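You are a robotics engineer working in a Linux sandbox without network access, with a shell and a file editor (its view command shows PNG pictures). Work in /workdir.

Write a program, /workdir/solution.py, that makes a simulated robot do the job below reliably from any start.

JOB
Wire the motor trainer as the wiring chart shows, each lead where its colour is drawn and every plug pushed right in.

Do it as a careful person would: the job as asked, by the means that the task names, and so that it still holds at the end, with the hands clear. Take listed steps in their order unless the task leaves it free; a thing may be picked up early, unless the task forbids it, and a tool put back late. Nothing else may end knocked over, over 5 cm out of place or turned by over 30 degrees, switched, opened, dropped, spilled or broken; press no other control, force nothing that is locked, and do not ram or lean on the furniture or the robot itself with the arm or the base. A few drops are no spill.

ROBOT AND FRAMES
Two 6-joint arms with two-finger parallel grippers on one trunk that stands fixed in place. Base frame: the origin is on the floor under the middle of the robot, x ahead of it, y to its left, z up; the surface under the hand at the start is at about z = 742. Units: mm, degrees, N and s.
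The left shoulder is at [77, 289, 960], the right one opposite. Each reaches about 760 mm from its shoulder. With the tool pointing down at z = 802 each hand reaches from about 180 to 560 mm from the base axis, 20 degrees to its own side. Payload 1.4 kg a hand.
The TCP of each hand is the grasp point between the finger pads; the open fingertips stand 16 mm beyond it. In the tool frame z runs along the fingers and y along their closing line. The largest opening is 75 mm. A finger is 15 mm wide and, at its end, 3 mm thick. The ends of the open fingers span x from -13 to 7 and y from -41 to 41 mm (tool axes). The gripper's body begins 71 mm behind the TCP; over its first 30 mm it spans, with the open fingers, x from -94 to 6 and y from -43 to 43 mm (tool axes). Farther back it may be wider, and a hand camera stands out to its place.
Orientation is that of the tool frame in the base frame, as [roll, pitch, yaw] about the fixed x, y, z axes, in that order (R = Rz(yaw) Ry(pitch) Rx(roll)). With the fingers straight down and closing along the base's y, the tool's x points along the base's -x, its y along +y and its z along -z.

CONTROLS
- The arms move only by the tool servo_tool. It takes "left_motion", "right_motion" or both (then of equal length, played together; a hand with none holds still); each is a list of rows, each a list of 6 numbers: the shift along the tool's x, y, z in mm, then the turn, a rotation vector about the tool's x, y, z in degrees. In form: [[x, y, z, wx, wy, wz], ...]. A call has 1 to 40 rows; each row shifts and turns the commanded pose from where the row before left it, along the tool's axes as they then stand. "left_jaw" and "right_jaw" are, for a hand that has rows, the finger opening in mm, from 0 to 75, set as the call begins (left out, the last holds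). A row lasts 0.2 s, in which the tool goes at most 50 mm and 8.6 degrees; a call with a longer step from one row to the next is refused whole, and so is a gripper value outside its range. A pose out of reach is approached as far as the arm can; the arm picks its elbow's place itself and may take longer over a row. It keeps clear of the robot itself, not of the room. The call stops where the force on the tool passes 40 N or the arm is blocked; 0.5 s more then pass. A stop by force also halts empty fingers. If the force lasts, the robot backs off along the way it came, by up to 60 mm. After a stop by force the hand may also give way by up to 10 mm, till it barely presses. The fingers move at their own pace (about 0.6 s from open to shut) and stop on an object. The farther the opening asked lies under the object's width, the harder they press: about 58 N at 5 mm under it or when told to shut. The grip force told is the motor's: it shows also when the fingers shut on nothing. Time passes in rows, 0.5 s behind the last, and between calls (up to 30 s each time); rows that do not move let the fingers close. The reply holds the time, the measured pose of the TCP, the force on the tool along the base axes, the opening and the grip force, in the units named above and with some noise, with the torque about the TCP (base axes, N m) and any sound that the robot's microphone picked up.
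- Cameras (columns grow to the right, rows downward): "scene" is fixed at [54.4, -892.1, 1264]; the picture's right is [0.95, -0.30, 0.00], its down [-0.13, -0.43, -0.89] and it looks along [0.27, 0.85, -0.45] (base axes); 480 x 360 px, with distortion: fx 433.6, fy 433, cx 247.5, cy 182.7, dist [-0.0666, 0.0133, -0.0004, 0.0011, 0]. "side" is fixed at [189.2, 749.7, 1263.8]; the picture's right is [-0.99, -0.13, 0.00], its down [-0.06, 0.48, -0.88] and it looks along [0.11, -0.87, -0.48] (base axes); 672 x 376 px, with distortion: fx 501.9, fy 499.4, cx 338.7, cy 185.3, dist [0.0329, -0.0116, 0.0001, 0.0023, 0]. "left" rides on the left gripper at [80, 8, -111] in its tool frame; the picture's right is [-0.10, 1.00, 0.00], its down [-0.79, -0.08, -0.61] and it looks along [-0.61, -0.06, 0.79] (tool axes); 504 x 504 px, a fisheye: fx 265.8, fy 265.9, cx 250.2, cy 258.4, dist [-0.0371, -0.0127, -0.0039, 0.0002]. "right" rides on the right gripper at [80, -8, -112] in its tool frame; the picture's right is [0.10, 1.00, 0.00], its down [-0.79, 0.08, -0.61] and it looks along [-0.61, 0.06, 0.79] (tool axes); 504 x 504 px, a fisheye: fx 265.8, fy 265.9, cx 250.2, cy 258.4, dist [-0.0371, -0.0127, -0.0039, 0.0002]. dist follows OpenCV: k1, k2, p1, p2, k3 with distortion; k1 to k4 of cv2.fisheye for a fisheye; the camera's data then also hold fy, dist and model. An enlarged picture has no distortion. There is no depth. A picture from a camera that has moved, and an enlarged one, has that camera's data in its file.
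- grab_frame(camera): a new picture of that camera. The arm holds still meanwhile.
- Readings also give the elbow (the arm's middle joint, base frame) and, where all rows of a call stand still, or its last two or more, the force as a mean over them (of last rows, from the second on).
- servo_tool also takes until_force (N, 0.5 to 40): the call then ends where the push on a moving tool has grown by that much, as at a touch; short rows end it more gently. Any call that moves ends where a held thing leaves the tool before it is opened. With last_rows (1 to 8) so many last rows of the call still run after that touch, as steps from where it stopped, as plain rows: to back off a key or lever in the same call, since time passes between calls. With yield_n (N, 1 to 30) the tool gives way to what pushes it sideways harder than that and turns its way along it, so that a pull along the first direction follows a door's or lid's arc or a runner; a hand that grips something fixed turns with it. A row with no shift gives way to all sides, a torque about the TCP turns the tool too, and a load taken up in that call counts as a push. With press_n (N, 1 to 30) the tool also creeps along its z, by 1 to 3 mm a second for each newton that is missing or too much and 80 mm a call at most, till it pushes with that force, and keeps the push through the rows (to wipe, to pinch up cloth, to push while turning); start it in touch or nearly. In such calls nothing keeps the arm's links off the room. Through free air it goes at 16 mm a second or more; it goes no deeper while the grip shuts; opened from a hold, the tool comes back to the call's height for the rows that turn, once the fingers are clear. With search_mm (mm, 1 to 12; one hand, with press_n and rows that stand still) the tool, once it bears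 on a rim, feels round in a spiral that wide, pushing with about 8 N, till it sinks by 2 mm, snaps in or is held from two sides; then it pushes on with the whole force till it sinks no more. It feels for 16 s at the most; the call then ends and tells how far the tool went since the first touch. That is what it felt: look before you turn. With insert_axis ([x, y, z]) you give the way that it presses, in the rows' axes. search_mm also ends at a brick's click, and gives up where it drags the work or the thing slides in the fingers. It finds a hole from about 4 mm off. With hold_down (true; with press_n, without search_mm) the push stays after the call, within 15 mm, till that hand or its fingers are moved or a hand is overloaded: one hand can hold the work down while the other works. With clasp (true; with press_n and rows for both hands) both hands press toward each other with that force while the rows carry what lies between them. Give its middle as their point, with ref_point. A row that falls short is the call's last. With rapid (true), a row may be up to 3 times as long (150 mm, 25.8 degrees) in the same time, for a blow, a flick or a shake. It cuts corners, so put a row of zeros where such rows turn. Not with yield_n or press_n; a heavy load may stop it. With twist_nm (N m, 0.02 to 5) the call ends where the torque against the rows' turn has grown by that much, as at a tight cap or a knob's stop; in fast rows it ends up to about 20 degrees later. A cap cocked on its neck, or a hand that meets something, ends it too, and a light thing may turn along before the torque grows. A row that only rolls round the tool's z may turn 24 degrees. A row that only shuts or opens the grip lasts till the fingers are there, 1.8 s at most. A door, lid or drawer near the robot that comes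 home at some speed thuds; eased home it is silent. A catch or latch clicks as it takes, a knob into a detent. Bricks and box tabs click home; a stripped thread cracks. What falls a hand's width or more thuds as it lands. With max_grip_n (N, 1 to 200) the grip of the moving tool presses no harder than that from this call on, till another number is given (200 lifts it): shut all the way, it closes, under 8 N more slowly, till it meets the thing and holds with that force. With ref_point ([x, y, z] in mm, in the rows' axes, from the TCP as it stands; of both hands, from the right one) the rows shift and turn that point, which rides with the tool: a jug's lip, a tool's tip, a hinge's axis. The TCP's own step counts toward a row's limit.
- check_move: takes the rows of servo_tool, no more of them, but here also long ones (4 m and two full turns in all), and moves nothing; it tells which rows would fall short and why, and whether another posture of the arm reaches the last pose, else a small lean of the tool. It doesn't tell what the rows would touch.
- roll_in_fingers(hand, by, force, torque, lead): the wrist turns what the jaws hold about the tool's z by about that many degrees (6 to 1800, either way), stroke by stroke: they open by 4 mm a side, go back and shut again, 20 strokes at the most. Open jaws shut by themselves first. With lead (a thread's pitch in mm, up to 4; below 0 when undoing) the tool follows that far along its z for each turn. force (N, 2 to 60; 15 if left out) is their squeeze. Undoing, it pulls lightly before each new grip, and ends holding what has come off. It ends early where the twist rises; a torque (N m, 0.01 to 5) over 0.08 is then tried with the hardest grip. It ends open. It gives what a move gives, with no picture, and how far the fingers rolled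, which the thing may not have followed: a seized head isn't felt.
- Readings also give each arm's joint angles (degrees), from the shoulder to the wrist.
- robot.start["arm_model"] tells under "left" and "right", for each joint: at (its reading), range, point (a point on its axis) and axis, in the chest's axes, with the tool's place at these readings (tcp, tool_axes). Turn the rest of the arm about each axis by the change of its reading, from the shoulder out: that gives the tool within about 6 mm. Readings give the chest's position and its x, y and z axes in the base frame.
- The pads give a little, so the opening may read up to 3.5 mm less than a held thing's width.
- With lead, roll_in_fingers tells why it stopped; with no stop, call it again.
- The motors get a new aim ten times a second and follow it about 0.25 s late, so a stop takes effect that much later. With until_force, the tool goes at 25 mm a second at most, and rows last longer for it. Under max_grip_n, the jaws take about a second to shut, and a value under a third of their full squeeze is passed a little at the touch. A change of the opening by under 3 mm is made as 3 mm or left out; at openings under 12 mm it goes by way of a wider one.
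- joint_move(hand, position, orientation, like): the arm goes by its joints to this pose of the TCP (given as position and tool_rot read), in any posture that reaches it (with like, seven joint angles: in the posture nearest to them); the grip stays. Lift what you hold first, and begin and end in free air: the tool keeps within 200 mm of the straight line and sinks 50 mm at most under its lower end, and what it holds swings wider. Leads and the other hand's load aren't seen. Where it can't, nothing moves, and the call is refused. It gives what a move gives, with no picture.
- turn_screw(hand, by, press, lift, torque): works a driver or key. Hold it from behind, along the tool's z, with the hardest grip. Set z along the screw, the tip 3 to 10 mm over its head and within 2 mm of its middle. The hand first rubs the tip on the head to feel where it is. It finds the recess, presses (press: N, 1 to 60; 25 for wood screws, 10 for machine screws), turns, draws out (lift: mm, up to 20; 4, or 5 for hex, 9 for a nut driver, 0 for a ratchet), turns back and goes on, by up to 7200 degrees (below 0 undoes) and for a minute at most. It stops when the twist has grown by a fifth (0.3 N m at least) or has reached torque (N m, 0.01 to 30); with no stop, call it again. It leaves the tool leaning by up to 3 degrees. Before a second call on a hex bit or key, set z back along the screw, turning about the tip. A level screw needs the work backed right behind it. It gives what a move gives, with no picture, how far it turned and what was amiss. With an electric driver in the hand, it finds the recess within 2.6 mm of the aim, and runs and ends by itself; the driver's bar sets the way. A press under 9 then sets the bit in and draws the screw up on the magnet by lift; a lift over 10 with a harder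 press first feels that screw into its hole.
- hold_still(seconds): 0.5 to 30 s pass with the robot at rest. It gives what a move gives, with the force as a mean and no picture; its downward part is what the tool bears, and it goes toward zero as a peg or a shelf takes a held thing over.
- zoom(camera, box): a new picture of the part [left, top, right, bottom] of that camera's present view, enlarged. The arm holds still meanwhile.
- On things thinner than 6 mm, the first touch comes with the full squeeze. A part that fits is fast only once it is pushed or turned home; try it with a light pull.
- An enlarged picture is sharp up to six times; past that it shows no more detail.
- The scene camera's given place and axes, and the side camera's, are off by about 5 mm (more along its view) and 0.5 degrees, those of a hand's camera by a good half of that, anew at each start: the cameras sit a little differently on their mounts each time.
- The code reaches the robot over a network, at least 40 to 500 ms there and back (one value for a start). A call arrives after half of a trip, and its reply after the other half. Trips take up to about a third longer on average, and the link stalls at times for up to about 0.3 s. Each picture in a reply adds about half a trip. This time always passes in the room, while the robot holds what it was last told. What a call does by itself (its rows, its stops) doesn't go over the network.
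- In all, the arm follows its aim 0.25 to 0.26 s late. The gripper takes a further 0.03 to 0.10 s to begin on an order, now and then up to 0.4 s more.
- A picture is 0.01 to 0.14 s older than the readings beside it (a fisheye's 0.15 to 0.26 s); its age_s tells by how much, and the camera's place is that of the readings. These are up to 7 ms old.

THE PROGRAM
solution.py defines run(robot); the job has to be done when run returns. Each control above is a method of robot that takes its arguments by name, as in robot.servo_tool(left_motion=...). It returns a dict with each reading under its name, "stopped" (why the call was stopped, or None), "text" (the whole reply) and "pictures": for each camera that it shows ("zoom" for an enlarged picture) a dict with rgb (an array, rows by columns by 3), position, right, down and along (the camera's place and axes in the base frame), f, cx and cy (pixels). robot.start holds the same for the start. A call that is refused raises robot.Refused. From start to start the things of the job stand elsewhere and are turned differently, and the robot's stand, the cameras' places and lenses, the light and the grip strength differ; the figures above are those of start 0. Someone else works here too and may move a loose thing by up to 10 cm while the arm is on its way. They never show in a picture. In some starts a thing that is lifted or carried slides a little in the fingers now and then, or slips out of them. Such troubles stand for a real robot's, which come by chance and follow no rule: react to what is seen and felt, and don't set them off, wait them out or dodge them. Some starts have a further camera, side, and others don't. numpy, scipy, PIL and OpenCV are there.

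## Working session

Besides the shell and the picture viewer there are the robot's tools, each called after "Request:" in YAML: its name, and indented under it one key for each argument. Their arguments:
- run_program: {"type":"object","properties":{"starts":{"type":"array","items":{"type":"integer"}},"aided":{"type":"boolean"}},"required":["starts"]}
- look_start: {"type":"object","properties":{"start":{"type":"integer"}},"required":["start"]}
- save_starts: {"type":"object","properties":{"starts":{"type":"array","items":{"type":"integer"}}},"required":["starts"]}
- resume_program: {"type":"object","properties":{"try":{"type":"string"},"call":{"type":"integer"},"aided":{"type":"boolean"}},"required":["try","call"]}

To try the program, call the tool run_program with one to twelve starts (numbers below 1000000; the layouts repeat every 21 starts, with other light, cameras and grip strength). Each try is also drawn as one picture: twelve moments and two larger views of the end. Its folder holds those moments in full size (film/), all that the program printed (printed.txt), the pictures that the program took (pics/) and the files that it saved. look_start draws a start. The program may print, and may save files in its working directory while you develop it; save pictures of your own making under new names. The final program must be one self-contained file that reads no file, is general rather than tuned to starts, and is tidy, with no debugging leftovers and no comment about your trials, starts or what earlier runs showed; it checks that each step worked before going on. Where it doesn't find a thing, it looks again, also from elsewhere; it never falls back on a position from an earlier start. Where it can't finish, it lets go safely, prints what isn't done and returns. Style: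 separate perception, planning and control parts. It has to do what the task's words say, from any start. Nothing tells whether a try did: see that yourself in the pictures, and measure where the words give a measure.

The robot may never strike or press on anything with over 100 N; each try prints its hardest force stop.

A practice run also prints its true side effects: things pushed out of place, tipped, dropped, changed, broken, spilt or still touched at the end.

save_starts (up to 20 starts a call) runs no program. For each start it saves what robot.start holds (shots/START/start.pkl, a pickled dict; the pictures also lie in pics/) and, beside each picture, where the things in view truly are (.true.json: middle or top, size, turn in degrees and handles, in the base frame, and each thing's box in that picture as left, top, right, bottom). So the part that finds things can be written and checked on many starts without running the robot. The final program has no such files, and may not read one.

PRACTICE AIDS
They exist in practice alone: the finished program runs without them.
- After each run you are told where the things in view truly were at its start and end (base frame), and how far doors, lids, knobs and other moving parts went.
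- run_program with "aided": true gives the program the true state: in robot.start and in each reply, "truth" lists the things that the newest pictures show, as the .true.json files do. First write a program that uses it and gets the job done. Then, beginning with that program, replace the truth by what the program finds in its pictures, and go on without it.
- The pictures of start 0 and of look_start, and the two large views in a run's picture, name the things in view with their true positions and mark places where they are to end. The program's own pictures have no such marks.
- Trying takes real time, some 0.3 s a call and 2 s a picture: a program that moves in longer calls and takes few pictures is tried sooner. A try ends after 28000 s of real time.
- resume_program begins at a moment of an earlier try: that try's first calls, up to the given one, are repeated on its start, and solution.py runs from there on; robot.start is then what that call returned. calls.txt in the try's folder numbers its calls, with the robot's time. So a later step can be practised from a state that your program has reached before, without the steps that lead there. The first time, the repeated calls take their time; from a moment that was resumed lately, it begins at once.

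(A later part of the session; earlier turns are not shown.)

```bash
cd /workdir; wc -l src/*.py; cat src/z_job.py
```

```text
   222 src/a_geometry.py
   319 src/b_panel.py
    65 src/c_chart.py
   372 src/d_plugs.py
   148 src/h_room.py
   312 src/i_plans.py
   115 src/m_arm.py
   371 src/n_skills.py
   168 src/y_search.py
   259 src/z_job.py
  2351 total


# ---------------------------------------------------------------------------------------------
# The job
# ---------------------------------------------------------------------------------------------

class Job(Bench):
    """Wires lead after lead, then checks the whole panel and mends what is amiss."""

    def __init__(self, robot):
        super().__init__(robot)
        self.proud = {}   # the rise of the plugs that are in their sockets but not home
        self.grasps = []  # the poses in which the present plug was tried in vain
        self.shifts = 0   # how often it was laid down anew
        self.regrips = {socket: [] for socket in range(len(SOCKETS))}  # the ways faced to unplug a plug
        self.setbacks = 0

    def errand(self, name, colour, sockets, trail):
        """The errand for the socket that is nearest to a hand's side and in its reach, or None."""
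        for socket in sorted(sockets, key=lambda socket: HANDS[name] * SOCKETS[socket, 0]):
            errand = Errand(colour, socket, self.tether(colour), trail)
            errand.swing = plan_swing(self.room, name, errand)
            if errand.swing is not None:
                return errand
        return None

    def plug_in(self, colour):
        """Takes one loose plug of a colour to a socket, or first to where it can be handled."""
        plugs = self.find_plugs(colour, (0, 35, -35)[self.setbacks % 3])
        if not plugs:
            raise OutOfSight(f"no loose {colour} plug is in sight")
        names, plans = self.hands_for(plugs[0][:3, 3]), []
        for name, handicap in zip(names, (0, 3)):
            if all(plan.grasp.cost > 6 for plan in plans):
                plans += self.plan_picks(name, plugs, colour, handicap)
        if not plans or min(plan.grasp.cost for plan in plans) > 12 + 4 * self.shifts:
            second = self.tether(colour) is not None
            if (self.shift(names, plugs, colour, 6 if second else 10 + 8 * self.shifts)
                    or (not second and self.drag(names[0], plugs, colour))):
                return
            if not plans or (second and not self.shifts):
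                self.shifts += 1
                raise OutOfReach(f"the {colour} plug can't be reached")
        plan = min(plans, key=lambda plan: plan.cost)
        note("  grasp", plan.hand, plan.plug[:3, 3], "jaw", plan.grasp.jaw, "swing", plan.grasp.swing, "cost", plan.grasp.cost, "facing", azimuth(plan.grasp.pose[:3, 1]) - 90)  #dev
        hand = self.use(plan.hand)
        self.grasps.append(plan.grasp.pose)
        hand.pick(plan.grasp, plan.plug, colour)
        checkpoint(self, "picked", colour)  #dev
        if plan.errand.tether is None and any(
                self.room.elbow_room(plug[:3, 3]) < 45 or not any(plug is other.plug for other in plans)
                for plug in plugs if plug is not plan.plug):
            hand.tow(plan.errand, self.other_plugs(colour))
        self.seat(hand, plan.errand)

    def plan_picks(self, name, plugs, colour, handicap):
        """A hand's ways to take some plugs. The one in the tighter spot is better taken first."""
        plans = []
        for plug in plugs:
            errand = self.errand(name, colour, self.open_sockets(colour), apply(plug, [0, 0, -60]))
            grasp = errand and plan_grasp(self.room, name, plug, errand, self.grasps)
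            if grasp:
                cost = handicap + grasp.cost + min(self.room.elbow_room(plug[:3, 3]), 110) / 6
                plans.append(Pick(name, plug, grasp, errand, cost))
        return plans

    def shift(self, names, plugs, colour, most_cost):
        """Lays one of some awkwardly lying plugs down anew; tells whether there was a fair way to."""
        for name, plug in itertools.product(names, plugs):
            plan = plan_shift(self.room, name, plug, self.tether(colour), self.other_plugs(colour), self.grasps)
            if plan and plan[0].cost < most_cost:
                hand, (grasp, T) = self.use(name), plan
                note("TURN", name, grasp.swing, grasp.cost, "to", T[:3, 3])  #dev
                self.grasps.append(grasp.pose)
                self.shifts += 1
                hand.pick(grasp, plug, colour)
                hand.lay_down(T, self.tether(colour))
                self.last_seen[colour] = [T @ held_plug(grasp.swing)]
                return True
        return False

    def drag(self, name, plugs, colour):
        """Draws a lead into the open by its cable; tells whether there was a way to."""
        hand = self.use(name)
        picture = hand.look(apply(plugs[0], [0, 0, -60]))
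        stretches = [stretch for plug in plugs if picture for stretch in trace_cable(picture, plug, colour)]
        dump("cable", picture, stretches)  #dev
        grasp = plan_cable_grasp(self.room, name, stretches, self.grasps)
        T = plan_resting(self.room, name, None, self.other_plugs(colour))
        if grasp is None or T is None:
            return False
        note("DRAG", grasp.pose[:3, 3], grasp.swing, grasp.cost, "to", T[:3, 3])  #dev
        self.grasps.append(grasp.pose)
        self.shifts += 1
        hand.drag_cable(grasp, T)
        self.last_seen[colour] = [T]
        return True

    def seat(self, hand, errand):
        """Swings the held plug pin-down, finds its socket with it and pushes it in."""
        tried, misses, pivots = [], 0, 0
        while misses < 2 and pivots < 4:
            if plan_facing(self.room, hand.hand, errand, hand.plug) is None:
                hand.pivot(errand)
            facing = hand.present(errand, tried)
            if facing is None:
                pivots += 1
                continue
            checkpoint(self, "present", errand.colour, errand.socket)  #dev
            mouth = hand.find_socket(errand, facing)
            if mouth is not None and self.drive_home(hand, mouth, errand):
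                self.grasps, self.shifts = [], 0
                return
            if mouth is None or errand.retries:
                tried.append(facing)
            misses += mouth is None
            errand.retries += 1
        raise Setback("the pin doesn't find its socket")

    def drive_home(self, hand, mouth, errand):
        """Pushes a plug in and tells whether it was left there. One that doesn't snap in is lifted out again."""
        socket, colour = errand.socket, errand.colour
        self.room.plugged[socket], self.proud[socket] = colour, 3.0
        hand.push_home(mouth, PUSHES[:5 + errand.retries])
        if not hand.snapped and errand.retries < 4:
            note("UNPLUG")  #dev
            self.pull_out(hand, mouth, socket)
            return False
        hand.let_go()
        rise, shows = hand.inspect(hand.picture(), socket, colour)
        note("  SEATED", colour, socket, "snap", hand.snapped, "rise", rise, shows, true_rise(self.room.socket(socket)))  #dev
        if hand.snapped and (rise is None or rise < HOME_TOLERANCE):
            del self.proud[socket]
        hand.withdraw()
        return True

    def pull_out(self, hand, mouth, socket):
        self.proud[socket] = 3.0
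        hand.pull_out(mouth)
        del self.room.plugged[socket], self.proud[socket]

    def unplug(self, socket):
        """Takes a plug out of its socket; gives the hand that holds it and the errand to seat it again."""
        colour = self.room.plugged.pop(socket)
        try:
            errands = {name: self.errand(name, colour, [socket],
                                         apply(self.calibration.panel, [-300 * HANDS[name], 0, 0]))
                       for name in self.hands_for(self.room.socket(socket))}
            name = next((name for name in errands if errands[name]), None)
            if name is None:
                raise Setback("the socket is out of reach")
            hand, errand = self.use(name), errands[name]
            mouth = hand.take_standing(errand, self.proud.get(socket, 0.0), self.regrips[socket])
        finally:
            self.room.plugged[socket] = colour
        hand.origin = plan_resting(self.room, name, errand.tether, self.other_plugs(colour))
        self.pull_out(hand, mouth, socket)
        return hand, errand

    def reseat(self, socket):
        """Seats a plug anew that stands out of its socket, as it does with a cable caught under it."""
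        note("REPIVOT")  #dev
        hand, errand = self.unplug(socket)
        errand.retries = len(self.regrips[socket])
        self.seat(hand, errand)

    def draw_out(self, colour):
        """Unplugs a lead's seated end, tows its loose end into the open, and seats the first one again."""
        socket, = set(self.wiring[colour]) & set(self.room.plugged)
        hand, errand = self.unplug(socket)
        self.last_seen[colour] = []
        hand.tow(errand, self.other_plugs(colour))
        self.seat(hand, errand)

    def check(self, expected):
        """Brings what is known of some sockets up to date with what the pictures show."""
        for socket, rise in self.review(expected).items():
            self.room.plugged.pop(socket, None)
            self.proud.pop(socket, None)
            if rise is not None:
                self.room.plugged[socket] = expected[socket]
                if rise > HOME_TOLERANCE:
                    self.proud[socket] = rise

    def attempt(self, step, *arguments, colour=None):
        """Runs a step. After a setback it empties the hands and gives the setback."""
        try:
            step(*arguments)
        except (Setback, ValueError, cv2.error) as trouble:
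            self.setbacks += 1
            setback(self, trouble)  #dev
            for hand in self.hands.values():
                hand.empty(self.tether(colour))
            return trouble
        return None

    def mend(self, sockets):
        """Seats anew those plugs in doubt that a look from several sides doesn't show to be home."""
        doubtful = {socket: self.room.plugged[socket] for socket in sockets if socket in self.proud}
        self.attempt(self.check, doubtful)
        for socket, colour in doubtful.items():
            if socket in self.proud:
                self.attempt(self.reseat, socket, colour=colour)

    def wire_lead(self, colour):
        """Seats a lead's plugs. A second plug that can't be had where it lies is drawn into the open."""
        failures = 0
        for _ in range(7):
            sockets = self.open_sockets(colour)
            if not sockets:
                return
            checkpoint(self, "plug", colour)  #dev
            trouble = self.attempt(self.plug_in, colour, colour=colour)
            failures = failures + 1 if trouble else 0
            if isinstance(trouble, OutOfSight):
                self.attempt(self.check, dict.fromkeys(sockets, colour))
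            stuck = isinstance(trouble, OutOfReach) or failures > 1
            if stuck and len(sockets) == len(self.open_sockets(colour)) == 1:
                checkpoint(self, "draw", colour)  #dev
                self.attempt(self.draw_out, colour)
                failures, sockets = 0, self.wiring[colour]
            self.mend(sockets)

    def wire(self):
        for _ in range(4):
            for colour in self.wiring:
                self.wire_lead(colour)
            checkpoint(self, "review")  #dev
            self.attempt(self.check, dict(self.room.plugged))
            if not self.undone():
                return
            self.mend(self.proud)

    def fault(self, socket):
        """What is amiss with a socket's plug, or None."""
        if socket not in self.room.plugged:
            return "is not in"
        if socket in self.proud:
            return "is not pushed right into"
        return "can't be seen in" if socket in self.unseen else None

    def undone(self):
        if not self.wiring:
            return ["the chart wasn't read, and nothing is wired"]
        return [f"the {colour} plug {self.fault(socket)} {SOCKET_NAMES[socket]}"
                for colour, sockets in self.wiring.items() for socket in sockets if self.fault(socket)]


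def run(robot):
    job = Job(robot)
    for _ in range(2):
        if not job.wiring or not all(hand.sightings for hand in job.hands.values()):
            job.attempt(job.survey)
    job.wire()
    for hand in job.hands.values():
        job.attempt(hand.park)
    note("GIVEUP", job.undone()) if job.undone() else note("DONE")  #dev
    for fault in job.undone():
        print("Not done:", fault)
```

```bash
cd /workdir; cat src/n_skills.py
```

```text
# ---------------------------------------------------------------------------------------------
# Control: what a hand does with a plug
# ---------------------------------------------------------------------------------------------

FIRM_GRIP, CABLE_GRIP, LOOSE_GRIP = 200, 15, 4
FULL_HOLD = 10.55  # the pads shut farther on a plug that they hold only by a corner
PUSHES = [(16, 0), (17, 0.5), (17, 0.9), (20, 0.9), (23, 0.9), (26, 0.9), (30, 0.6), (34, 0)]  # N, rocking N m
TAUT_LEAD = 15.0  # the pull at which a carrying move ends; the joints' friction alone shows as up to 11 N
CAUGHT_LAG = 17.0  # a free hand trails its command by less
CROSSING_HEIGHT = PANEL_Z + 185  # over the loops of the seated leads


class Hand(Arm):
    """An arm that travels round things, and picks, pivots and seats plugs."""

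    def __init__(self, robot, room, hand):
        super().__init__(robot, room, hand)
        self.plug = None    # the held plug's pose in the tool frame
        self.origin = None  # a pose in which it can be put back on the table
        self.in_socket = False
        self.views = []

    def travel(self, goal, height=CROSSING_HEIGHT, jaw=None, **options):
        """Rises, crosses and comes down. The fingers open only once they are out of the cables."""
        way = self.room.route(self.hand, self.pose, goal, max(self.gap, jaw or 0), height)
        if way is None:
            raise Setback("there is no free way")
        if jaw is not None and jaw > self.gap + 10 and self.pose[2, 3] < CROSSING_HEIGHT - 50:
            self.go(way.pop(0), **options)
        self.go(*way, jaw=jaw, **options)

    def carry(self, goal, tether, low=False, wary=False):
        """Travels with a plug; if wary or bound away from its lead's seated end, only while the lead is slack."""
        if tether is not None:
            wary |= norm(goal[:3, 3] - tether) > max(150, norm(self.pose[:3, 3] - tether) + 20)
        heights = goal[2, 3] if low else [carrying_height(T[:3, 3], tether) for T in (self.pose, goal)]
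        self.travel(goal, heights, mm=20, **({"until_force": TAUT_LEAD} if wary else {}))

    def stays_off_trainer(self, goal):
        return self.room.distance(np.linspace(self.pose[:3, 3], goal[:3, 3], 12)).min() > 25

    def among_leads(self, T):
        """Whether the camera, with the tool at a pose, could hook a seated lead."""
        camera = apply(T, self.calibration.mount[self.hand][:3, 3])
        return bool(self.room.plugged) and self.room.over_panel(camera) and T[2, 3] < CROSSING_HEIGHT - 50

    def park(self):
        if norm(self.pose[:3, 3] - parking_pose(self.hand)[:3, 3]) > 40:
            self.travel(parking_pose(self.hand))

    def look(self, target, **view):
        """A picture of a target, or None if there is no way to get one."""
        T = plan_view(self.room, self.hand, target, **view)
        if T is None or self.room.route(self.hand, self.pose, T, 75, CROSSING_HEIGHT) is None:
            return None
        self.travel(T, jaw=75)
        return self.view()

    def view(self):
        """A picture with open fingers. The first few of these also tell where the camera sits."""
        picture = self.picture()
        if len(self.views) < 9:
            self.views.append(picture)
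            mount = measure_mount(self.views, self.calibration.read_mount[self.hand])
            if mount is not None and len(self.views) > 4:
                self.calibration.move_mount(self.hand, mount)
        return picture

    def sighted_pose(self):
        """The tool's true pose as a new picture shows it, and that picture."""
        wide = self.picture()
        return wide.pose @ inverse(self.calibration.mount[self.hand]), wide

    def check_hold(self):
        if not 8.5 < self.gap < 15:
            raise Setback("the plug isn't between the fingers")

    def last_look(self, grasp, plug, colour):
        """How far a plug lies from where it was seen. Its cable may hide it from one place."""
        shows = False
        self.travel(grasp.hover, jaw=grasp.jaw)
        for aside in ([0, 0, 0], [0, 12, -12], [0, -12, -12]):
            if any(aside):
                self.go(grasp.hover @ pose(np.eye(3), aside))
            close = self.close_up(self.picture(), plug[:3, 3], 35)
            fit = find_plug_near(close, plug, colour)
            note("  hover", pose_step(inverse(plug) @ fit.plug), fit.body, presence(close, plug, colour))  #dev
            if fit.body >= 0.55:
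                return fit.plug[:3, 3] - plug[:3, 3]
            shows |= presence(close, plug, colour) > 0.2
        if not shows:
            raise Setback("the plug isn't where it was seen")
        return np.zeros(3)

    def pick(self, grasp, plug, colour):
        T = shifted(grasp.pose, self.last_look(grasp, plug, colour))
        self.go(shifted(T, 14 * UP), mm=10)
        self.descend(T, PINCH, (8, 3, -2))
        note("  down", apply(self.pose, PINCH) - apply(T, PINCH), self.force)  #dev
        self.grip(0, LOOSE_GRIP, rows=10)
        if self.gap > 13.3:
            note("  reshut", self.gap)  #dev
            self.play([shifted(self.command, 3 * UP)] * 4, jaw=min(self.gap + 7, 75))
        self.grip(0, FIRM_GRIP, rows=3)
        note("  shut", apply(self.pose, PINCH) - apply(T, PINCH), self.gap, self.squeeze)  #dev
        if self.gap < FULL_HOLD:  #dev
            self.close_up(self.picture(), apply(self.pose, PINCH), 40)  #dev
        if 7 < self.gap < FULL_HOLD:
            self.grip(RELEASE_JAW, rows=3)
            self.play([shifted(self.command, 3 * plug[:3, 2] - 2.5 * UP)] * 2)
            self.grip(0, LOOSE_GRIP, rows=10)
            self.grip(0, FIRM_GRIP, rows=3)
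            note("  REGRIP", apply(self.pose, PINCH) - apply(T, PINCH), self.gap)  #dev
        self.plug = held_plug(grasp.swing)
        self.check_hold()
        self.origin = T
        self.go(shifted(T, 45 * UP), mm=12)
        self.check_hold()

    def drag_cable(self, grasp, T):
        """Pinches a lying cable, and sets it down at another pose with its plugs trailing."""
        self.travel(grasp.hover, jaw=grasp.jaw)
        self.descend(grasp.pose, PINCH, (16, 8, 3, -2, -3))
        self.grip(0, CABLE_GRIP, rows=8)
        self.go(shifted(grasp.pose, 35 * UP), mm=12)
        note("  cable", self.gap, self.squeeze)  #dev
        if self.gap < 0.5:
            raise Setback("the cable isn't between the fingers")
        self.lay_down(T, None)

    def lay_down(self, T, tether):
        self.carry(shifted(T, 25 * UP), tether, wary=True)
        self.go(T, mm=6)
        self.let_go()

    def let_go(self):
        self.grip(max(RELEASE_JAW, min(self.gap + 10, 75)), rows=3)
        self.plug, self.origin, self.in_socket = None, None, False
        self.go(shifted(self.pose, 45 * UP), mm=12)

    def rises_freely(self, T, height):
        """Rises from a pose to a height in steps; tells whether nothing held the hand back."""
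        for step in path(self.hand, [T, self.room.above(self.hand, T, height, RELEASE_JAW)], 15, 8):
            if self.lag > CAUGHT_LAG:
                break
            self.play(blend(self.hand, self.command, self.calibration.reading_for(self.hand, step), 16, 4))
        note("  lag", self.lag, self.pose[2, 3], height)  #dev
        return self.lag < CAUGHT_LAG

    def withdraw(self, height=CROSSING_HEIGHT):
        """Rises out of the seated leads. If one has caught on the hand, that comes back down to shed it."""
        start = shifted(self.pose, -3 * UP)
        if self.rises_freely(self.pose, height):
            return
        for way in plan_escapes(self.room, self.hand, start):
            note("CAUGHT", len(way), pose_step(inverse(start) @ way[-1]))  #dev
            self.go(start, *way, mm=10, degrees=5, jaw=HOLD_JAW + 4 if self.plug is None else None)
            if self.rises_freely(way[-1], height):
                return
        raise Setback("a lead has caught on the hand")

    def empty(self, tether):
        """Puts a held plug back where it was picked up; one that is in a socket stays there."""
        with contextlib.suppress(Setback):
            if self.origin is not None and not self.in_socket:
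                self.grip(0, FIRM_GRIP, rows=2)
                self.check_hold()
                place = apply(self.origin, PINCH) - PLUG_RADIUS * UP
                self.lay_down(laying_pose(self.origin[:3, :3], self.plug, place), tether)
        with contextlib.suppress(Setback):
            if self.plug is not None or self.gap < HOLD_JAW:
                self.let_go()
            if self.among_leads(self.pose):
                self.withdraw()

    def tow(self, errand, others):
        """Lifts the held plug's lead off the table and lays its other end down in the open, unless it snags."""
        way = plan_towing(self.room, self.hand, self.pose, errand, others)
        note("TOW", way and apply(inverse(self.calibration.panel), way[0][:3, 3]), way and way[0][:3, 3])  #dev
        if way:
            errand.trail = np.r_[way[0][:2, 3], TABLE_Z + PLUG_RADIUS]
            with contextlib.suppress(Setback):
                self.travel(way[0], (CARRYING_HEIGHT, way[0][2, 3]), mm=20, until_force=TAUT_LEAD + 2)
                self.play([self.command] * 10)
                self.go(*way[1:], mm=10)
            self.picture()  #dev
            self.check_hold()

    def pressing(self, goal, force, moment=(0, 0, 0)):
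        """The command that sets the joints so far past a goal that the plug's tip pushes with a force."""
        read = self.calibration.reading_for(self.hand, goal)
        q, force = joints_for(self.hand, read), read[:3, :3] @ goal[:3, :3].T @ force
        return forward(self.hand, q + joint_give(self.hand, q, apply(self.plug, TIP), force, moment))

    def press(self, goal, force, rocking=0.0):
        """Pushes with the plug; a moment that rocks it all round frees a pin that binds askew."""
        commands = blend(self.hand, self.command, self.pressing(goal, force), 4, 3)
        if rocking:
            round_about = [self.pressing(goal, force, rocking * heading(a)) for a in range(0, 361, 40)]
            commands += round_about + commands[-1:]
        return self.play(commands + commands[-1:])

    def pivot(self, errand):
        """Swings the held plug pin-down against a wall of the trainer, in a loose grip.

        A camera that has to go among the seated leads comes down on them from above.
        """
        plan = plan_pivot(self.room, self.hand, self.pose, self.plug, errand)
        if plan is None:
            raise Setback("no wall is in reach")
        note("PIVOT", swing_of(self.plug), "to", errand.swing, apply(inverse(self.calibration.panel), plan.away[:3, 3]))  #dev
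        among_leads = self.among_leads(plan.near[0])
        if among_leads:
            self.carry(self.room.above(self.hand, plan.near[0], CROSSING_HEIGHT - 45, HOLD_JAW), errand.tether)
            self.go(*plan.near, mm=10)
        else:
            self.carry(plan.near[0], errand.tether, low=self.stays_off_trainer(plan.near[0]))
            self.go(plan.near[1], mm=10)
        self.grip(0, LOOSE_GRIP, rows=2)
        note("  loose", self.gap, self.squeeze)  #dev
        push = 1.5
        for stage in plan.along:
            for _ in range(3):
                self.check_hold()
                self.press(stage, push * plan.inward)
                lag = (apply(stage, PINCH) - apply(self.pose, PINCH)) @ plan.inward
                note("    push", push, "lag", lag, pose_step(inverse(stage) @ self.pose), self.force)  #dev
                push = np.clip(push + 0.18 * lag, 0, 4.5 if lag < 6 else 7)
                if lag < 3:
                    break
        self.grip(0, FIRM_GRIP, rows=3)
        self.go(plan.away, mm=8)
        self.check_hold()
        short = np.sign(errand.swing - swing_of(self.plug)) * np.clip(1.6 * lag, -5, 50)
        self.plug = held_plug(errand.swing - short, slide_of(self.plug))
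        if among_leads:
            self.withdraw(CARRYING_HEIGHT)

    def present(self, errand, tried):
        """Brings the held plug over its socket and measures how it sits.

        Gives the way to face, or None if the plug has to be swung again. Where a picture leaves a
        doubt, another is taken against another background, and a last one above the cables.
        """
        context(socket=errand.socket, colour=errand.colour, hand=self.hand, calibration=self.calibration)  #dev
        pictures, tried = [], list(tried)
        for enough, aloft in ((0.8, False), (0.7, False), (0.55, False), (0.65, True)):
            facing = plan_facing(self.room, self.hand, errand, self.plug, tried)
            if facing is None:
                return None
            T = shifted(seating_pose(self.room, errand.socket, facing, self.plug), (PIN_LENGTH + 18) * UP)
            if aloft:
                note("ALOFT")  #dev
                T, pictures = shifted(T, 65 * UP), []
                self.withdraw(T[2, 3])
            self.carry(shifted(T, errand.sidestep(facing)), errand.tether, low=bool(pictures))
            self.check_hold()
            tool, wide = self.sighted_pose()
            pictures.append(self.close_up(wide, apply(tool @ self.plug, [0, 0, 12]), 30).in_frame(tool))
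            dump("held", pictures[-1], tool, self.plug)  #dev
            plug, sure = find_held_plug(pictures, errand.colour)
            note("  holds", swing_of(plug), "for", swing_of(self.plug), "facing", facing, apply(inverse(plug), PINCH), "sure", sure)  #dev
            if sure >= enough:
                self.plug = plug
                pin_down = swing_of(plug) > SEATING_SWINGS[0]
                if pin_down and can_seat(self.room, self.hand, errand.socket, facing, plug):
                    return facing
            else:
                tried.append(facing)
        if sure < enough:
            raise Setback("the plug can't be made out in the fingers")
        return None

    def find_socket(self, errand, facing):
        """Feels for the socket with the pin; gives the pose that has the tip at its mouth, or None."""
        self.snapped, astray, aside = False, 0, errand.sidestep(facing)
        for ahead in (0, 0, 1.2, -1.2, 2.4, -2.4):
            self.check_hold()
            tip = apply(self.plug, TIP)
            aim = shifted(seating_pose(self.room, errand.socket, facing, self.plug),
                          ahead * heading(facing) + PIN_LENGTH * UP)
            self.go(shifted(aim, aside + 13 * UP), mm=8, degrees=3)
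            tool, _ = self.sighted_pose()
            note("  line", ahead, pose_step(inverse(self.pose) @ tool))  #dev
            mouth = aim @ inverse(tool) @ self.pose
            self.descend(shifted(mouth, aside), tip, (8, 5))
            self.descend(mouth, tip, (5, 5, 4, 2.5, 0, -3.5) if aside.any() else (2.5, 0, -3.5))
            self.press(shifted(mouth, -7 * UP), -4 * UP)
            if self.depth(mouth) > 2.5:
                self.press(shifted(mouth, -14 * UP), -10 * UP)
                if self.depth(mouth) > 6.5 or self.snapped:
                    self.in_socket = True
                    return mouth
            astray += not self.learn_from_miss(errand.socket)
            self.go(shifted(mouth, 8 * UP), mm=6)
            aside = np.zeros(3)
            if astray == 2:
                break
        return None

    def learn_from_miss(self, socket):
        """Corrects the held plug's distance from the camera, as its tip now rests on the panel.

        Tells whether the arm got near the socket at all.
        """
        tool, wide = self.sighted_pose()
        tip = apply(tool @ self.plug, TIP)
        note("  MISSED", apply(inverse(self.calibration.panel), tip) - SOCKETS[socket])  #dev
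        dump("miss", self.close_up(wide, apply(tool @ self.plug, [0, 0, 14]), 28).in_frame(tool), tool, self.plug)  #dev
        sight, too_low = tip - wide.pose[:3, 3], PANEL_Z + 0.6 - tip[2]
        near = norm((tip - self.room.socket(socket))[:2]) < 5
        if near and abs(too_low) < 4:
            correction = np.clip(0.6 * too_low, -1.5, 1.5) * sight / sight[2]
            self.plug = inverse(tool) @ shifted(tool @ self.plug, correction)
        return near

    def depth(self, mouth):
        """How far the plug's tip is under the panel."""
        tip = apply(self.plug, TIP)
        note("    tip", apply(self.pose, tip) - apply(mouth, tip), self.force, (joints_for(self.hand, self.command) - joints_for(self.hand, self.read)).round(), self.reply.get("heard"))  #dev
        return (apply(mouth, tip) - apply(self.pose, tip))[2]

    def push_home(self, mouth, pushes):
        """Pushes harder and harder till the plug is heard to snap in, and eases off."""
        home = shifted(mouth, -PIN_LENGTH * UP)
        push = push_direction(self.hand, home, self.plug)
        note("    lean", push)  #dev
        for force, rocking in pushes:
            played = self.press(home, force * push, rocking)
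            self.depth(mouth)  #dev
            if played and self.snapped:
                self.press(home, (force + 2) * push)
            if self.snapped or not played:
                break
        self.press(self.pose, 0 * UP)

    def take_standing(self, errand, rise, tried):
        """Grips a plug that stands in a socket, facing a new way; gives the pose that has its tip at the mouth."""
        plug = held_plug(errand.swing)
        facing = plan_facing(self.room, self.hand, errand, plug, tried)
        if facing is None:
            raise Setback("the socket is out of reach")
        tried.append(facing)
        over = shifted(seating_pose(self.room, errand.socket, facing, plug), (rise + 32) * UP)
        self.travel(over, jaw=RELEASE_JAW)
        tool, _ = self.sighted_pose()
        home = seating_pose(self.room, errand.socket, facing, plug) @ inverse(tool) @ self.pose
        self.descend(home, PINCH, rise + np.array([22, 12, 5, 0]))
        self.grip(0, FIRM_GRIP, rows=5)
        self.plug, self.in_socket = plug, True
        self.check_hold()
        return shifted(home, PIN_LENGTH * UP)

    def pull_out(self, mouth):
        """Draws the gripped plug straight out of its socket, rocking it as it goes."""
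        for force in (7, 10, 13, 16, 20, 25, 32):
            self.press(self.pose, force * UP, 0.5)
            self.check_hold()
            if self.depth(mouth) < PIN_LENGTH - 8:
                break
        self.go(shifted(mouth, 25 * UP), mm=6)
        self.check_hold()
        self.in_socket = False

    def inspect(self, wide, socket, colour):
        """From a picture just taken: how far a plug stands out, or None, and whether it shows at all."""
        close = self.close_up(wide, self.room.socket(socket) + 17 * UP, 30).in_frame(self.calibration.panel)
        dump("rise", close, socket, colour)  #dev
        return measure_rise(close, socket, colour), presence(close, standing_plug(socket, 3), colour) > 0.4
```

```bash
cd /workdir; cat src/m_arm.py; ./lg 054_start192 636 780 | cut -c1-220
```

```text
# ---------------------------------------------------------------------------------------------
# Control: one arm
# ---------------------------------------------------------------------------------------------

class Setback(Exception):
    """A step didn't work out; the job looks again and goes on from what it then sees."""


class OutOfReach(Setback):
    """A loose plug lies where it can't be grasped."""


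class OutOfSight(OutOfReach):
    """A loose plug isn't found."""


class Arm:
    """Moves one arm by true poses and takes its pictures."""

    def __init__(self, robot, room, hand):
        self.robot, self.room, self.calibration, self.hand = robot, room, room.calibration, hand
        self.reply = robot.start
        self.command = read_pose(robot.start, hand)
        self.sightings = 0  # pictures in which the panel was made out
        self.greys = []
        self.snapped = False  # whether a plug was heard to snap in

    @property
    def read(self):
        return read_pose(self.reply, self.hand)

    @property
    def pose(self):
        return self.calibration.true(self.hand, self.read)

    @property
    def gap(self):
        return self.reply[self.hand + "_finger_gap"]

    @property
    def lag(self):
        """How far the tool is under its commanded place."""
        return self.command[2, 3] - self.read[2, 3]

    squeeze = property(lambda self: self.reply[self.hand + "_finger_force"])  #dev
    force = property(lambda self: np.array(self.reply.get(self.hand + "_mean force", self.reply[self.hand + "_force"])))  #dev
    def play(self, commands, jaw=None, **options):
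        """Commands a pose for each row; tells whether all of them were played."""
        if jaw is not None:
            options[self.hand + "_jaw"] = jaw
        commands = path(self.hand, [self.command] + [in_range(self.hand, T) for T in commands], 45, 8)
        for first in range(0, len(commands), 40):
            part = [self.command, *commands[first:first + 40]]
            rows = [pose_step(inverse(a) @ b).tolist() for a, b in zip(part, part[1:])]
            try:
                self.reply = self.robot.servo_tool(**{self.hand + "_motion": rows}, **options)
            except self.robot.Refused as refusal:
                raise Setback(f"a move was refused: {refusal}") from refusal
            self.snapped |= "snap" in str(self.reply.get("heard"))
            self.command = part[-1]
            if self.reply["stopped"] or "out of reach" in self.reply["text"]:
                self.command = self.read
                note("STOP", self.hand, self.reply["stopped"], self.force)  #dev
                return False
        return True

    def go(self, *goals, mm=30, degrees=6, **options):
        legs = [self.command] + [self.calibration.reading_for(self.hand, goal) for goal in goals]
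        if not self.play(path(self.hand, legs, mm, degrees), **options):
            raise Setback("the arm met something on its way")

    def descend(self, goal, point, heights):
        """Comes straight down over a goal, and works off the joints' friction on the way."""
        for height in heights:
            wanted = self.calibration.reading_for(self.hand, shifted(goal, height * UP))
            error = apply(wanted, point) - apply(self.read, point)
            note("      desc", height, -error)  #dev
            step = shifted(self.command, error * [0.7, 0.7, 1])
            if norm(error) > 30 or not self.play(blend(self.hand, self.command, step, 6, 3)):
                raise Setback("the arm is held back")

    def grip(self, opening, force=None, rows=4):
        options = {} if force is None else {"max_grip_n": force}
        self.play([self.command] * rows, jaw=opening, **options)

    def picture(self):
        """A new picture; where it shows the panel, it also sharpens the calibration."""
        calibration = self.calibration
        picture = Picture(self.robot.grab_frame(camera=self.hand)["pictures"][self.hand])
        guess = inverse(calibration.panel) @ calibration.camera(self.hand, picture)
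        seen = find_panel(picture, guess, 0.65 - 0.037 * len(self.room.plugged))
        picture.fixed = seen is not None and calibration.update(self.hand, picture, *seen)
        if picture.fixed:
            self.sightings += 1
            greys = socket_grey(picture, seen[0])
            note("  grey", len(greys), np.median(greys, 0) if len(greys) else None)  #dev
            if len(greys) >= 8 and len(self.greys) < 8:
                self.greys.append(np.median(greys, 0))
        if self.greys:
            picture.neutral = np.median(self.greys, 0)
        picture.pose = calibration.camera(self.hand, picture)
        if picture.fixed and np.sqrt(np.trace(seen[1][:3, :3])) < 0.8:
            picture.pose = calibration.panel @ seen[0]
        return picture

    def close_up(self, wide, place, radius):
        """An enlarged picture of a place that a picture just taken shows."""
        half = max(42, radius * wide.focal[0] / norm(place - wide.pose[:3, 3]))
        x, y = np.clip(wide.project(place), half, np.array(wide.rgb.shape[1::-1]) - half)
        box = [int(v) for v in (x - half, y - half, x + half, y + half)]
        picture = Picture(self.robot.zoom(camera=self.hand, box=box)["pictures"]["zoom"], wide.neutral)
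        picture.pose = wide.pose @ inverse(wide.read) @ picture.read
        return picture
 641 lag 3.81 973.01 977.0
 641 == plug blue t=1065 {0: 'red', 4: 'red', 1: 'black', 6: 'black', 2: 'yellow', 8: 'yellow', 9: 'green', 3: 'green'}
 643 scan orange [(1.16, ([517., -221.]), 75), (0.82, ([555., -238.]), -112)]
 643 scan blue []
 643 fits blue []
 645 scan orange []
 645 scan blue []
 645 fits blue []
 647 scan orange [(1.18, ([560., -229.]), 82), (1.18, ([518., -221.]), 75)]
 647 scan blue []
 647 fits blue []
 649 scan orange []
 649 scan blue []
 649 fits blue []
 651 scan orange [(1.16, ([518., -220.]), 82), (1.16, ([560., -226.]), 82), (0.69, ([698., -213.]), 180)]
 651 scan blue [(0.75, ([706., -136.]), 180)]
 651 fits blue []
 653 scan orange []
 653 scan blue []
 653 fits blue []
 655 scan orange [(1.17, ([518., -220.]), 82)]
 655 scan blue []
 655 fits blue []
 657 scan blue [(1.0, ([364., -21.]), 142), (0.96, ([345., -67.]), -128)]
 658 pitches [(2, 0.35, 0.52), (14, 0.3, 0.55), (27, 0.38, 0.45), (37, 0.55, 0.28), (43, 0.47, 0.39), (56, 0.33, 0.0), (-3, 0.51, 0.0), (14, 0.42, 0.0), (23, 0.59, 0.0), (35, 0.53, 0.0), (47
 659 pitches [(3, 0.64, 0.88), (12, 0.75, 0.8), (24, 0.53, 0.81), (38, 0.56, 0.8), (50, 0.55, 0.79), (60, 0.52, 0.77), (-3, 0.84, 0.0), (7, 0.58, 0.0), (22, 0.55, 0.0), (28, 0.45, 0.0), (44,
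 659 fits blue [(([362., -27., 809.]), 124, 37, 0.55), (([345., -66., 795.]), -124, 3, 0.64)]
 661 scan blue [(0.99, ([345., -68.]), -120), (0.93, ([365., -23.]), 142)]
 662 pitches [(0, 0.67, 0.45), (13, 0.7, 0.88), (20, 0.69, 0.93), (35, 0.57, 0.85), (49, 0.54, 0.81), (59, 0.6, 0.77), (4, 0.72, 0.0), (15, 0.75, 0.0), (22, 0.75, 0.0), (29, 0.59, 0.0), (41,
 663 pitches [(2, 0.61, 0.22), (13, 0.66, 0.32), (22, 0.57, 0.34), (38, 0.46, 0.21), (45, 0.51, 0.07), (60, 0.31, 0.0), (-3, 0.63, 0.0), (8, 0.52, 0.0), (22, 0.56, 0.0), (36, 0.61, 0.0), (42
 663 fits blue [(([346., -67., 801.]), -127, 13, 0.7), (([362., -23., 802.]), 138, 13, 0.66)]
 663 grasp right [346.3 -66.5 801.3] jaw 31.37 swing 84.04 cost 3.93 facing 60.64
 666 hover [2. 0.3 0.5 -2.7 -5.7 -0. ] 0.84 1.0
 667 desc 8 [0.6 2.4 12.5]
 668 desc 3 [1.6 2.8 3.7]
 669 desc -2 [3. 3.6 6.6]
 670 down [4.7 6.4 0.9] [0.1 1.1 5.7]
 671 reshut 14.6
 673 shut [-1.3 7.6 -0.5] 12.3 48.5
 674 == picked blue t=1122 {0: 'red', 4: 'red', 1: 'black', 6: 'black', 2: 'yellow', 8: 'yellow', 9: 'green', 3: 'green'}
 674 TOW [260. -30. 330.] [368.3 -280.5 1122. ]
 675 HEARD pop
 675 STOP right stopped in row 12 (right hand): the force on the tool changed by as much as was asked; the commanded pose now lies on the row's line, as far along as the tool got [0.5 3.3 -1
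 676 PIVOT 84.04 to 16 [176.8 -53.2 42.4]
 679 loose 14.3 6.9
 680 push 1.5 lag -12.96 [9.6 18.1 -7.6 -2.9 4.3 2.9] [2. 3.5 0.7]
 681 push 0.0 lag -8.02 [6.3 17. -5.4 -3.4 2.1 1.3] [0.8 5.6 0.2]
 682 push 0.0 lag -0.91 [0.4 9.2 -6.5 -2.1 1.3 -0. ] [2.4 3. 0. ]
 683 STOP right stopped in row 3 (right hand): the held thing left the tool; the commanded pose is now the measured one [-2.4 0.8 0.4]
 683 push 0.0 lag 14.27 [-11. 2.6 -6.3 -0.3 -10.7 0.9] [-2.4 0.8 0.4]
 683 SETBACK the plug isn't between the fingers
 694 lag 3.71 973.23 977.0
 694 == plug blue t=1159 {0: 'red', 4: 'red', 1: 'black', 6: 'black', 2: 'yellow', 8: 'yellow', 9: 'green', 3: 'green'}
 696 scan blue [(1.13, ([371., -144.]), 68), (0.87, ([376., -30.]), 30), (0.52, ([363., -35.]), -165)]
 697 pitches [(-5, 0.41, 0.46), (9, 0.6, 0.51), (17, 0.67, 0.57), (34, 0.54, 0.14), (43, 0.49, 0.32), (55, 0.41, 0.53), (4, 0.55, 0.02), (10, 0.57, 0.03), (17, 0.65, 0.01), (33, 0.73, 0.0), 
 698 pitches [(1, 0.83, 0.55), (4, 0.82, 0.53), (21, 0.68, 0.45), (30, 0.55, 0.5), (49, 0.42, 0.0), (59, 0.27, 0.0), (-1, 0.82, 0.01), (7, 0.69, 0.0), (19, 0.66, 0.0), (41, 0.58, 0.0), (53, 
 698 fits blue [(([367., -147., 811.]), 62, 17, 0.67), (([373., -32., 800.]), 28, 1, 0.83)]
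 698 grasp right [373.4 -32.5 800.4] jaw 28.0 swing -46.73 cost 1.12 facing 28.3
 701 hover [0.4 -1.8 -0. -0. -0.6 -0. ] 0.81 0.96
 702 desc 8 [0.7 2.7 9.5]
 703 desc 3 [2. 2.6 7.8]
 704 desc -2 [3. 4.3 7.4]
 705 down [2.5 5. 1.5] [0.9 1.6 1.9]
 706 reshut 13.7
 708 shut [4.2 7. 3.2] 11.2 50.0
 709 == picked blue t=1184 {0: 'red', 4: 'red', 1: 'black', 6: 'black', 2: 'yellow', 8: 'yellow', 9: 'green', 3: 'green'}
 709 PIVOT -46.73 to 20 [180.1 -60. 41. ]
 712 loose 12.6 7.5
 713 push 1.5 lag -70.56 [-66.7 7. -7.4 -2.3 -16.3 -1.7] [-5.5 8.6 2.7]
 714 push 0.0 lag -64.54 [-62.4 10.9 2.5 -3.3 -14.1 -2.6] [-3.6 12.9 3. ]
 715 push 0.0 lag -53.26 [-52.1 14.3 10.6 -4.7 -12.5 -2.5] [-1.1 11.5 1.3]
 716 STOP right stopped in row 4 (right hand): the held thing left the tool; the commanded pose is now the measured one [0.7 0.9 1.6]
 716 push 0.0 lag -2.85 [-5.3 -2.3 0.8 -0.4 8.1 -0.4] [0.7 0.9 1.6]
 718 SETBACK the plug isn't between the fingers
 721 == plug blue t=1204 {0: 'red', 4: 'red', 1: 'black', 6: 'black', 2: 'yellow', 8: 'yellow', 9: 'green', 3: 'green'}
 724 MOVED [-38.3 -51.5 21.9] 7
 724 scan blue [(0.89, ([355., -218.]), 15), (0.7, ([340., -147.]), -112), (0.61, ([348., -136.]), 53), (0.51, ([435., -251.]), 53)]
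 725 pitches [(6, 0.29, 0.38), (15, 0.19, 0.34), (21, 0.22, 0.35), (33, 0.22, 0.45), (48, 0.21, 0.0), (50, 0.28, 0.0), (-2, 0.32, 0.0), (9, 0.27, 0.04), (20, 0.26, 0.07), (29, 0.24, 0.05), (
 726 pitches [(-1, 0.53, 0.05), (8, 0.56, 0.03), (21, 0.53, 0.0), (34, 0.47, 0.0), (41, 0.38, 0.0), (59, 0.3, 0.0), (0, 0.53, 0.45), (11, 0.53, 0.47), (26, 0.46, 0.46), (35, 0.36, 0.48), (47
 727 pitches [(2, 0.49, 0.42), (10, 0.49, 0.45), (19, 0.4, 0.4), (34, 0.28, 0.37), (47, 0.38, 0.47), (58, 0.35, 0.44), (-1, 0.51, 0.0), (9, 0.52, 0.0), (22, 0.48, 0.0), (34, 0.49, 0.0), (44,
 727 fits blue [(([354., -219., 800.]), 6, 15, 0.19), (([343., -144., 799.]), 57, 0, 0.53), (([346., -138., 801.]), 53, 10, 0.49)]
 729 scan blue [(1.05, ([354., -220.]), 15), (0.84, ([342., -142.]), 60)]
 730 pitches [(3, 0.79, 0.5), (6, 0.83, 0.49), (13, 0.67, 0.5), (31, 0.55, 0.45), (38, 0.47, 0.0), (51, 0.3, 0.0), (-4, 0.79, 0.0), (7, 0.75, 0.04), (23, 0.69, 0.03), (39, 0.64, 0.0), (46, 0
 731 pitches [(2, 0.78, 0.86), (6, 0.76, 0.78), (25, 0.5, 0.52), (34, 0.57, 0.4), (42, 0.34, 0.0), (57, 0.25, 0.0), (-1, 0.75, 0.03), (9, 0.74, 0.03), (24, 0.54, 0.03), (38, 0.53, 0.02), (55
 731 fits blue [(([352., -220., 803.]), 17, 6, 0.83), (([345., -141., 796.]), 54, 2, 0.78)]
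 731 grasp right [345.2 -141.3 796.1] jaw 28.0 swing -45.96 cost 1.12 facing 54.44
 734 hover [-2.8 2. -0.4 0.8 -1.8 -0. ] 0.56 0.73
 735 desc 8 [1.9 0.1 8.1]
 736 desc 3 [0.3 1.3 5.6]
 737 desc -2 [-0.4 0.4 5.7]
 738 down [0.4 0.2 -0.1] [0.3 -0.2 2.6]
 740 shut [0.3 2. -0.3] 11.2 50.2
 741 == picked blue t=1232 {0: 'red', 4: 'red', 1: 'black', 6: 'black', 2: 'yellow', 8: 'yellow', 9: 'green', 3: 'green'}
 741 TOW [260. -90. 330.] [372.2 -348.6 1122. ]
 742 STOP right stopped in row 10 (right hand): the force on the tool changed by as much as was asked; the commanded pose now lies on the row's line, as far along as the tool got [2. 2.6 -0.
 743 PIVOT -45.96 to 16 [178.7 -57.2 41.5]
 746 loose 11.8 5.6
 747 push 1.5 lag -0.73 [-0.3 -9. -1.4 1.8 -1.6 0.2] [-0.6 0.5 -0.6]
 748 push 1.37 lag -2.18 [-2.8 -8.3 -4.4 1.5 -1.4 0. ] [1.9 2.6 -1. ]
 749 push 0.98 lag -4.0 [-7.5 -7.2 -7. 1.5 -1.4 -0.3] [-1.8 1.8 0. ]
 750 push 0.26 lag -4.63 [-10.1 -2.1 -4.8 0.4 -1.2 -0. ] [-1. 4.3 -0.6]
 755 held -20 -14.44 [1.4 -1.9 5.3] 0.39 [0.1 0.6]
 755 held -4 7.24 [5.4 -0.7 -19. ] 0.38 [0.4 0.1]
 755 held 12 14.44 [-0.2 -1.1 10.5] 0.31 [0.3 0. ]
 755 held 28 22.17 [0.3 -1.2 10.8] 0.37 [0.3 0. ]
 755 held 44 49.82 [1. 2.2 6.3] 0.56 [0.5 0. ]
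 755 held 60 72.46 [-1.2 0.3 6.9] 0.34 [0.5 0. ]
 755 holds 49.82 for 21.0 facing 45.12 [1. 2.2 6.3] sure 0.52
 758 held -20 -13.85 [1.6 -1.9 5.1] 0.41 [0.1 0.7]
 758 held -4 8.84 [6.3 -0.7 -18.8] 0.4 [0.3 0.1]
 758 held 12 15.09 [0.7 -1.2 10.5] 0.39 [0.3 0. ]
 758 held 28 25.21 [-1.5 -0. 11.1] 0.46 [0.4 0. ]
 758 held 44 64.21 [0.6 2.1 6.4] 0.4 [0.5 0. ]
 758 held 60 72.04 [-1.1 0.3 7. ] 0.35 [0.5 0. ]
 758 holds -13.85 for 21.0 facing 15.09 [1.6 -1.9 5.1] sure 0.41
 761 held -20 -13.39 [2.4 -2. 2.6] 0.39 [0.1 0.7]
 761 held -4 -11.72 [-0.9 -1. 11.1] 0.29 [0.5 0.5]
 761 held 12 -4.08 [-1.2 -0.1 11.6] 0.45 [0.5 -0.1]
 761 held 28 25.3 [-1.6 0. 11. ] 0.48 [0.4 0. ]
 761 held 44 61.81 [1.3 2.2 6.3] 0.4 [0.6 0. ]
 761 held 60 71.9 [-1.6 0.3 6.9] 0.34 [0.5 0. ]
 761 holds -13.39 for 21.0 facing -14.9 [2.4 -2. 2.6] sure 0.39
 761 ALOFT
 766 lag 1.06 924.87 925.92
 769 held -20 -14.05 [2.7 -2.1 1.4] 0.43 [0.1 0.6]
 769 held -4 -14.41 [-1.1 -1. 12.2] 0.28 [0.3 0.6]
 769 held 12 16.63 [0.1 -1.1 11.1] 0.38 [0.3 0. ]
 769 held 28 27.52 [-2. 0.1 11.3] 0.49 [0.4 0. ]
 769 held 44 48.73 [0.4 2.3 6.3] 0.45 [0.3 0. ]
 769 held 60 75.49 [-3.4 0.4 6.4] 0.31 [0.3 0. ]
 769 holds -14.05 for 21.0 facing -44.9 [2.7 -2.1 1.4] sure 0.43
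 769 SETBACK the plug can't be made out in the fingers
 774 == plug blue t=1287 {0: 'red', 4: 'red', 1: 'black', 6: 'black', 2: 'yellow', 8: 'yellow', 9: 'green', 3: 'green'}
 777 scan blue [(1.17, ([320., -250.]), -173), (0.85, ([373., -143.]), -15)]
 778 pitches [(-1, 0.24, 0.25), (13, 0.4, 0.28), (24, 0.4, 0.29), (36, 0.38, 0.34), (50, 0.4, 0.42), (60, 0.4, 0.38), (2, 0.43, 0.03), (14, 0.28, 0.13), (23, 0.38, 0.12), (38, 0.4, 0.05), (4
 779 pitches [(5, 0.64, 0.82), (15, 0.67, 0.75), (28, 0.64, 0.35), (32, 0.62, 0.48), (44, 0.39, 0.0), (59, 0.34, 0.0), (-2, 0.71, 0.01), (10, 0.64, 0.01), (22, 0.64, 0.01), (38, 0.58, 0.0), 
 779 fits blue [(([319., -251., 802.]), 173, 13, 0.4), (([370., -142., 801.]), -4, 15, 0.67)]
```

View /workdir/runs/054_start192/film.png

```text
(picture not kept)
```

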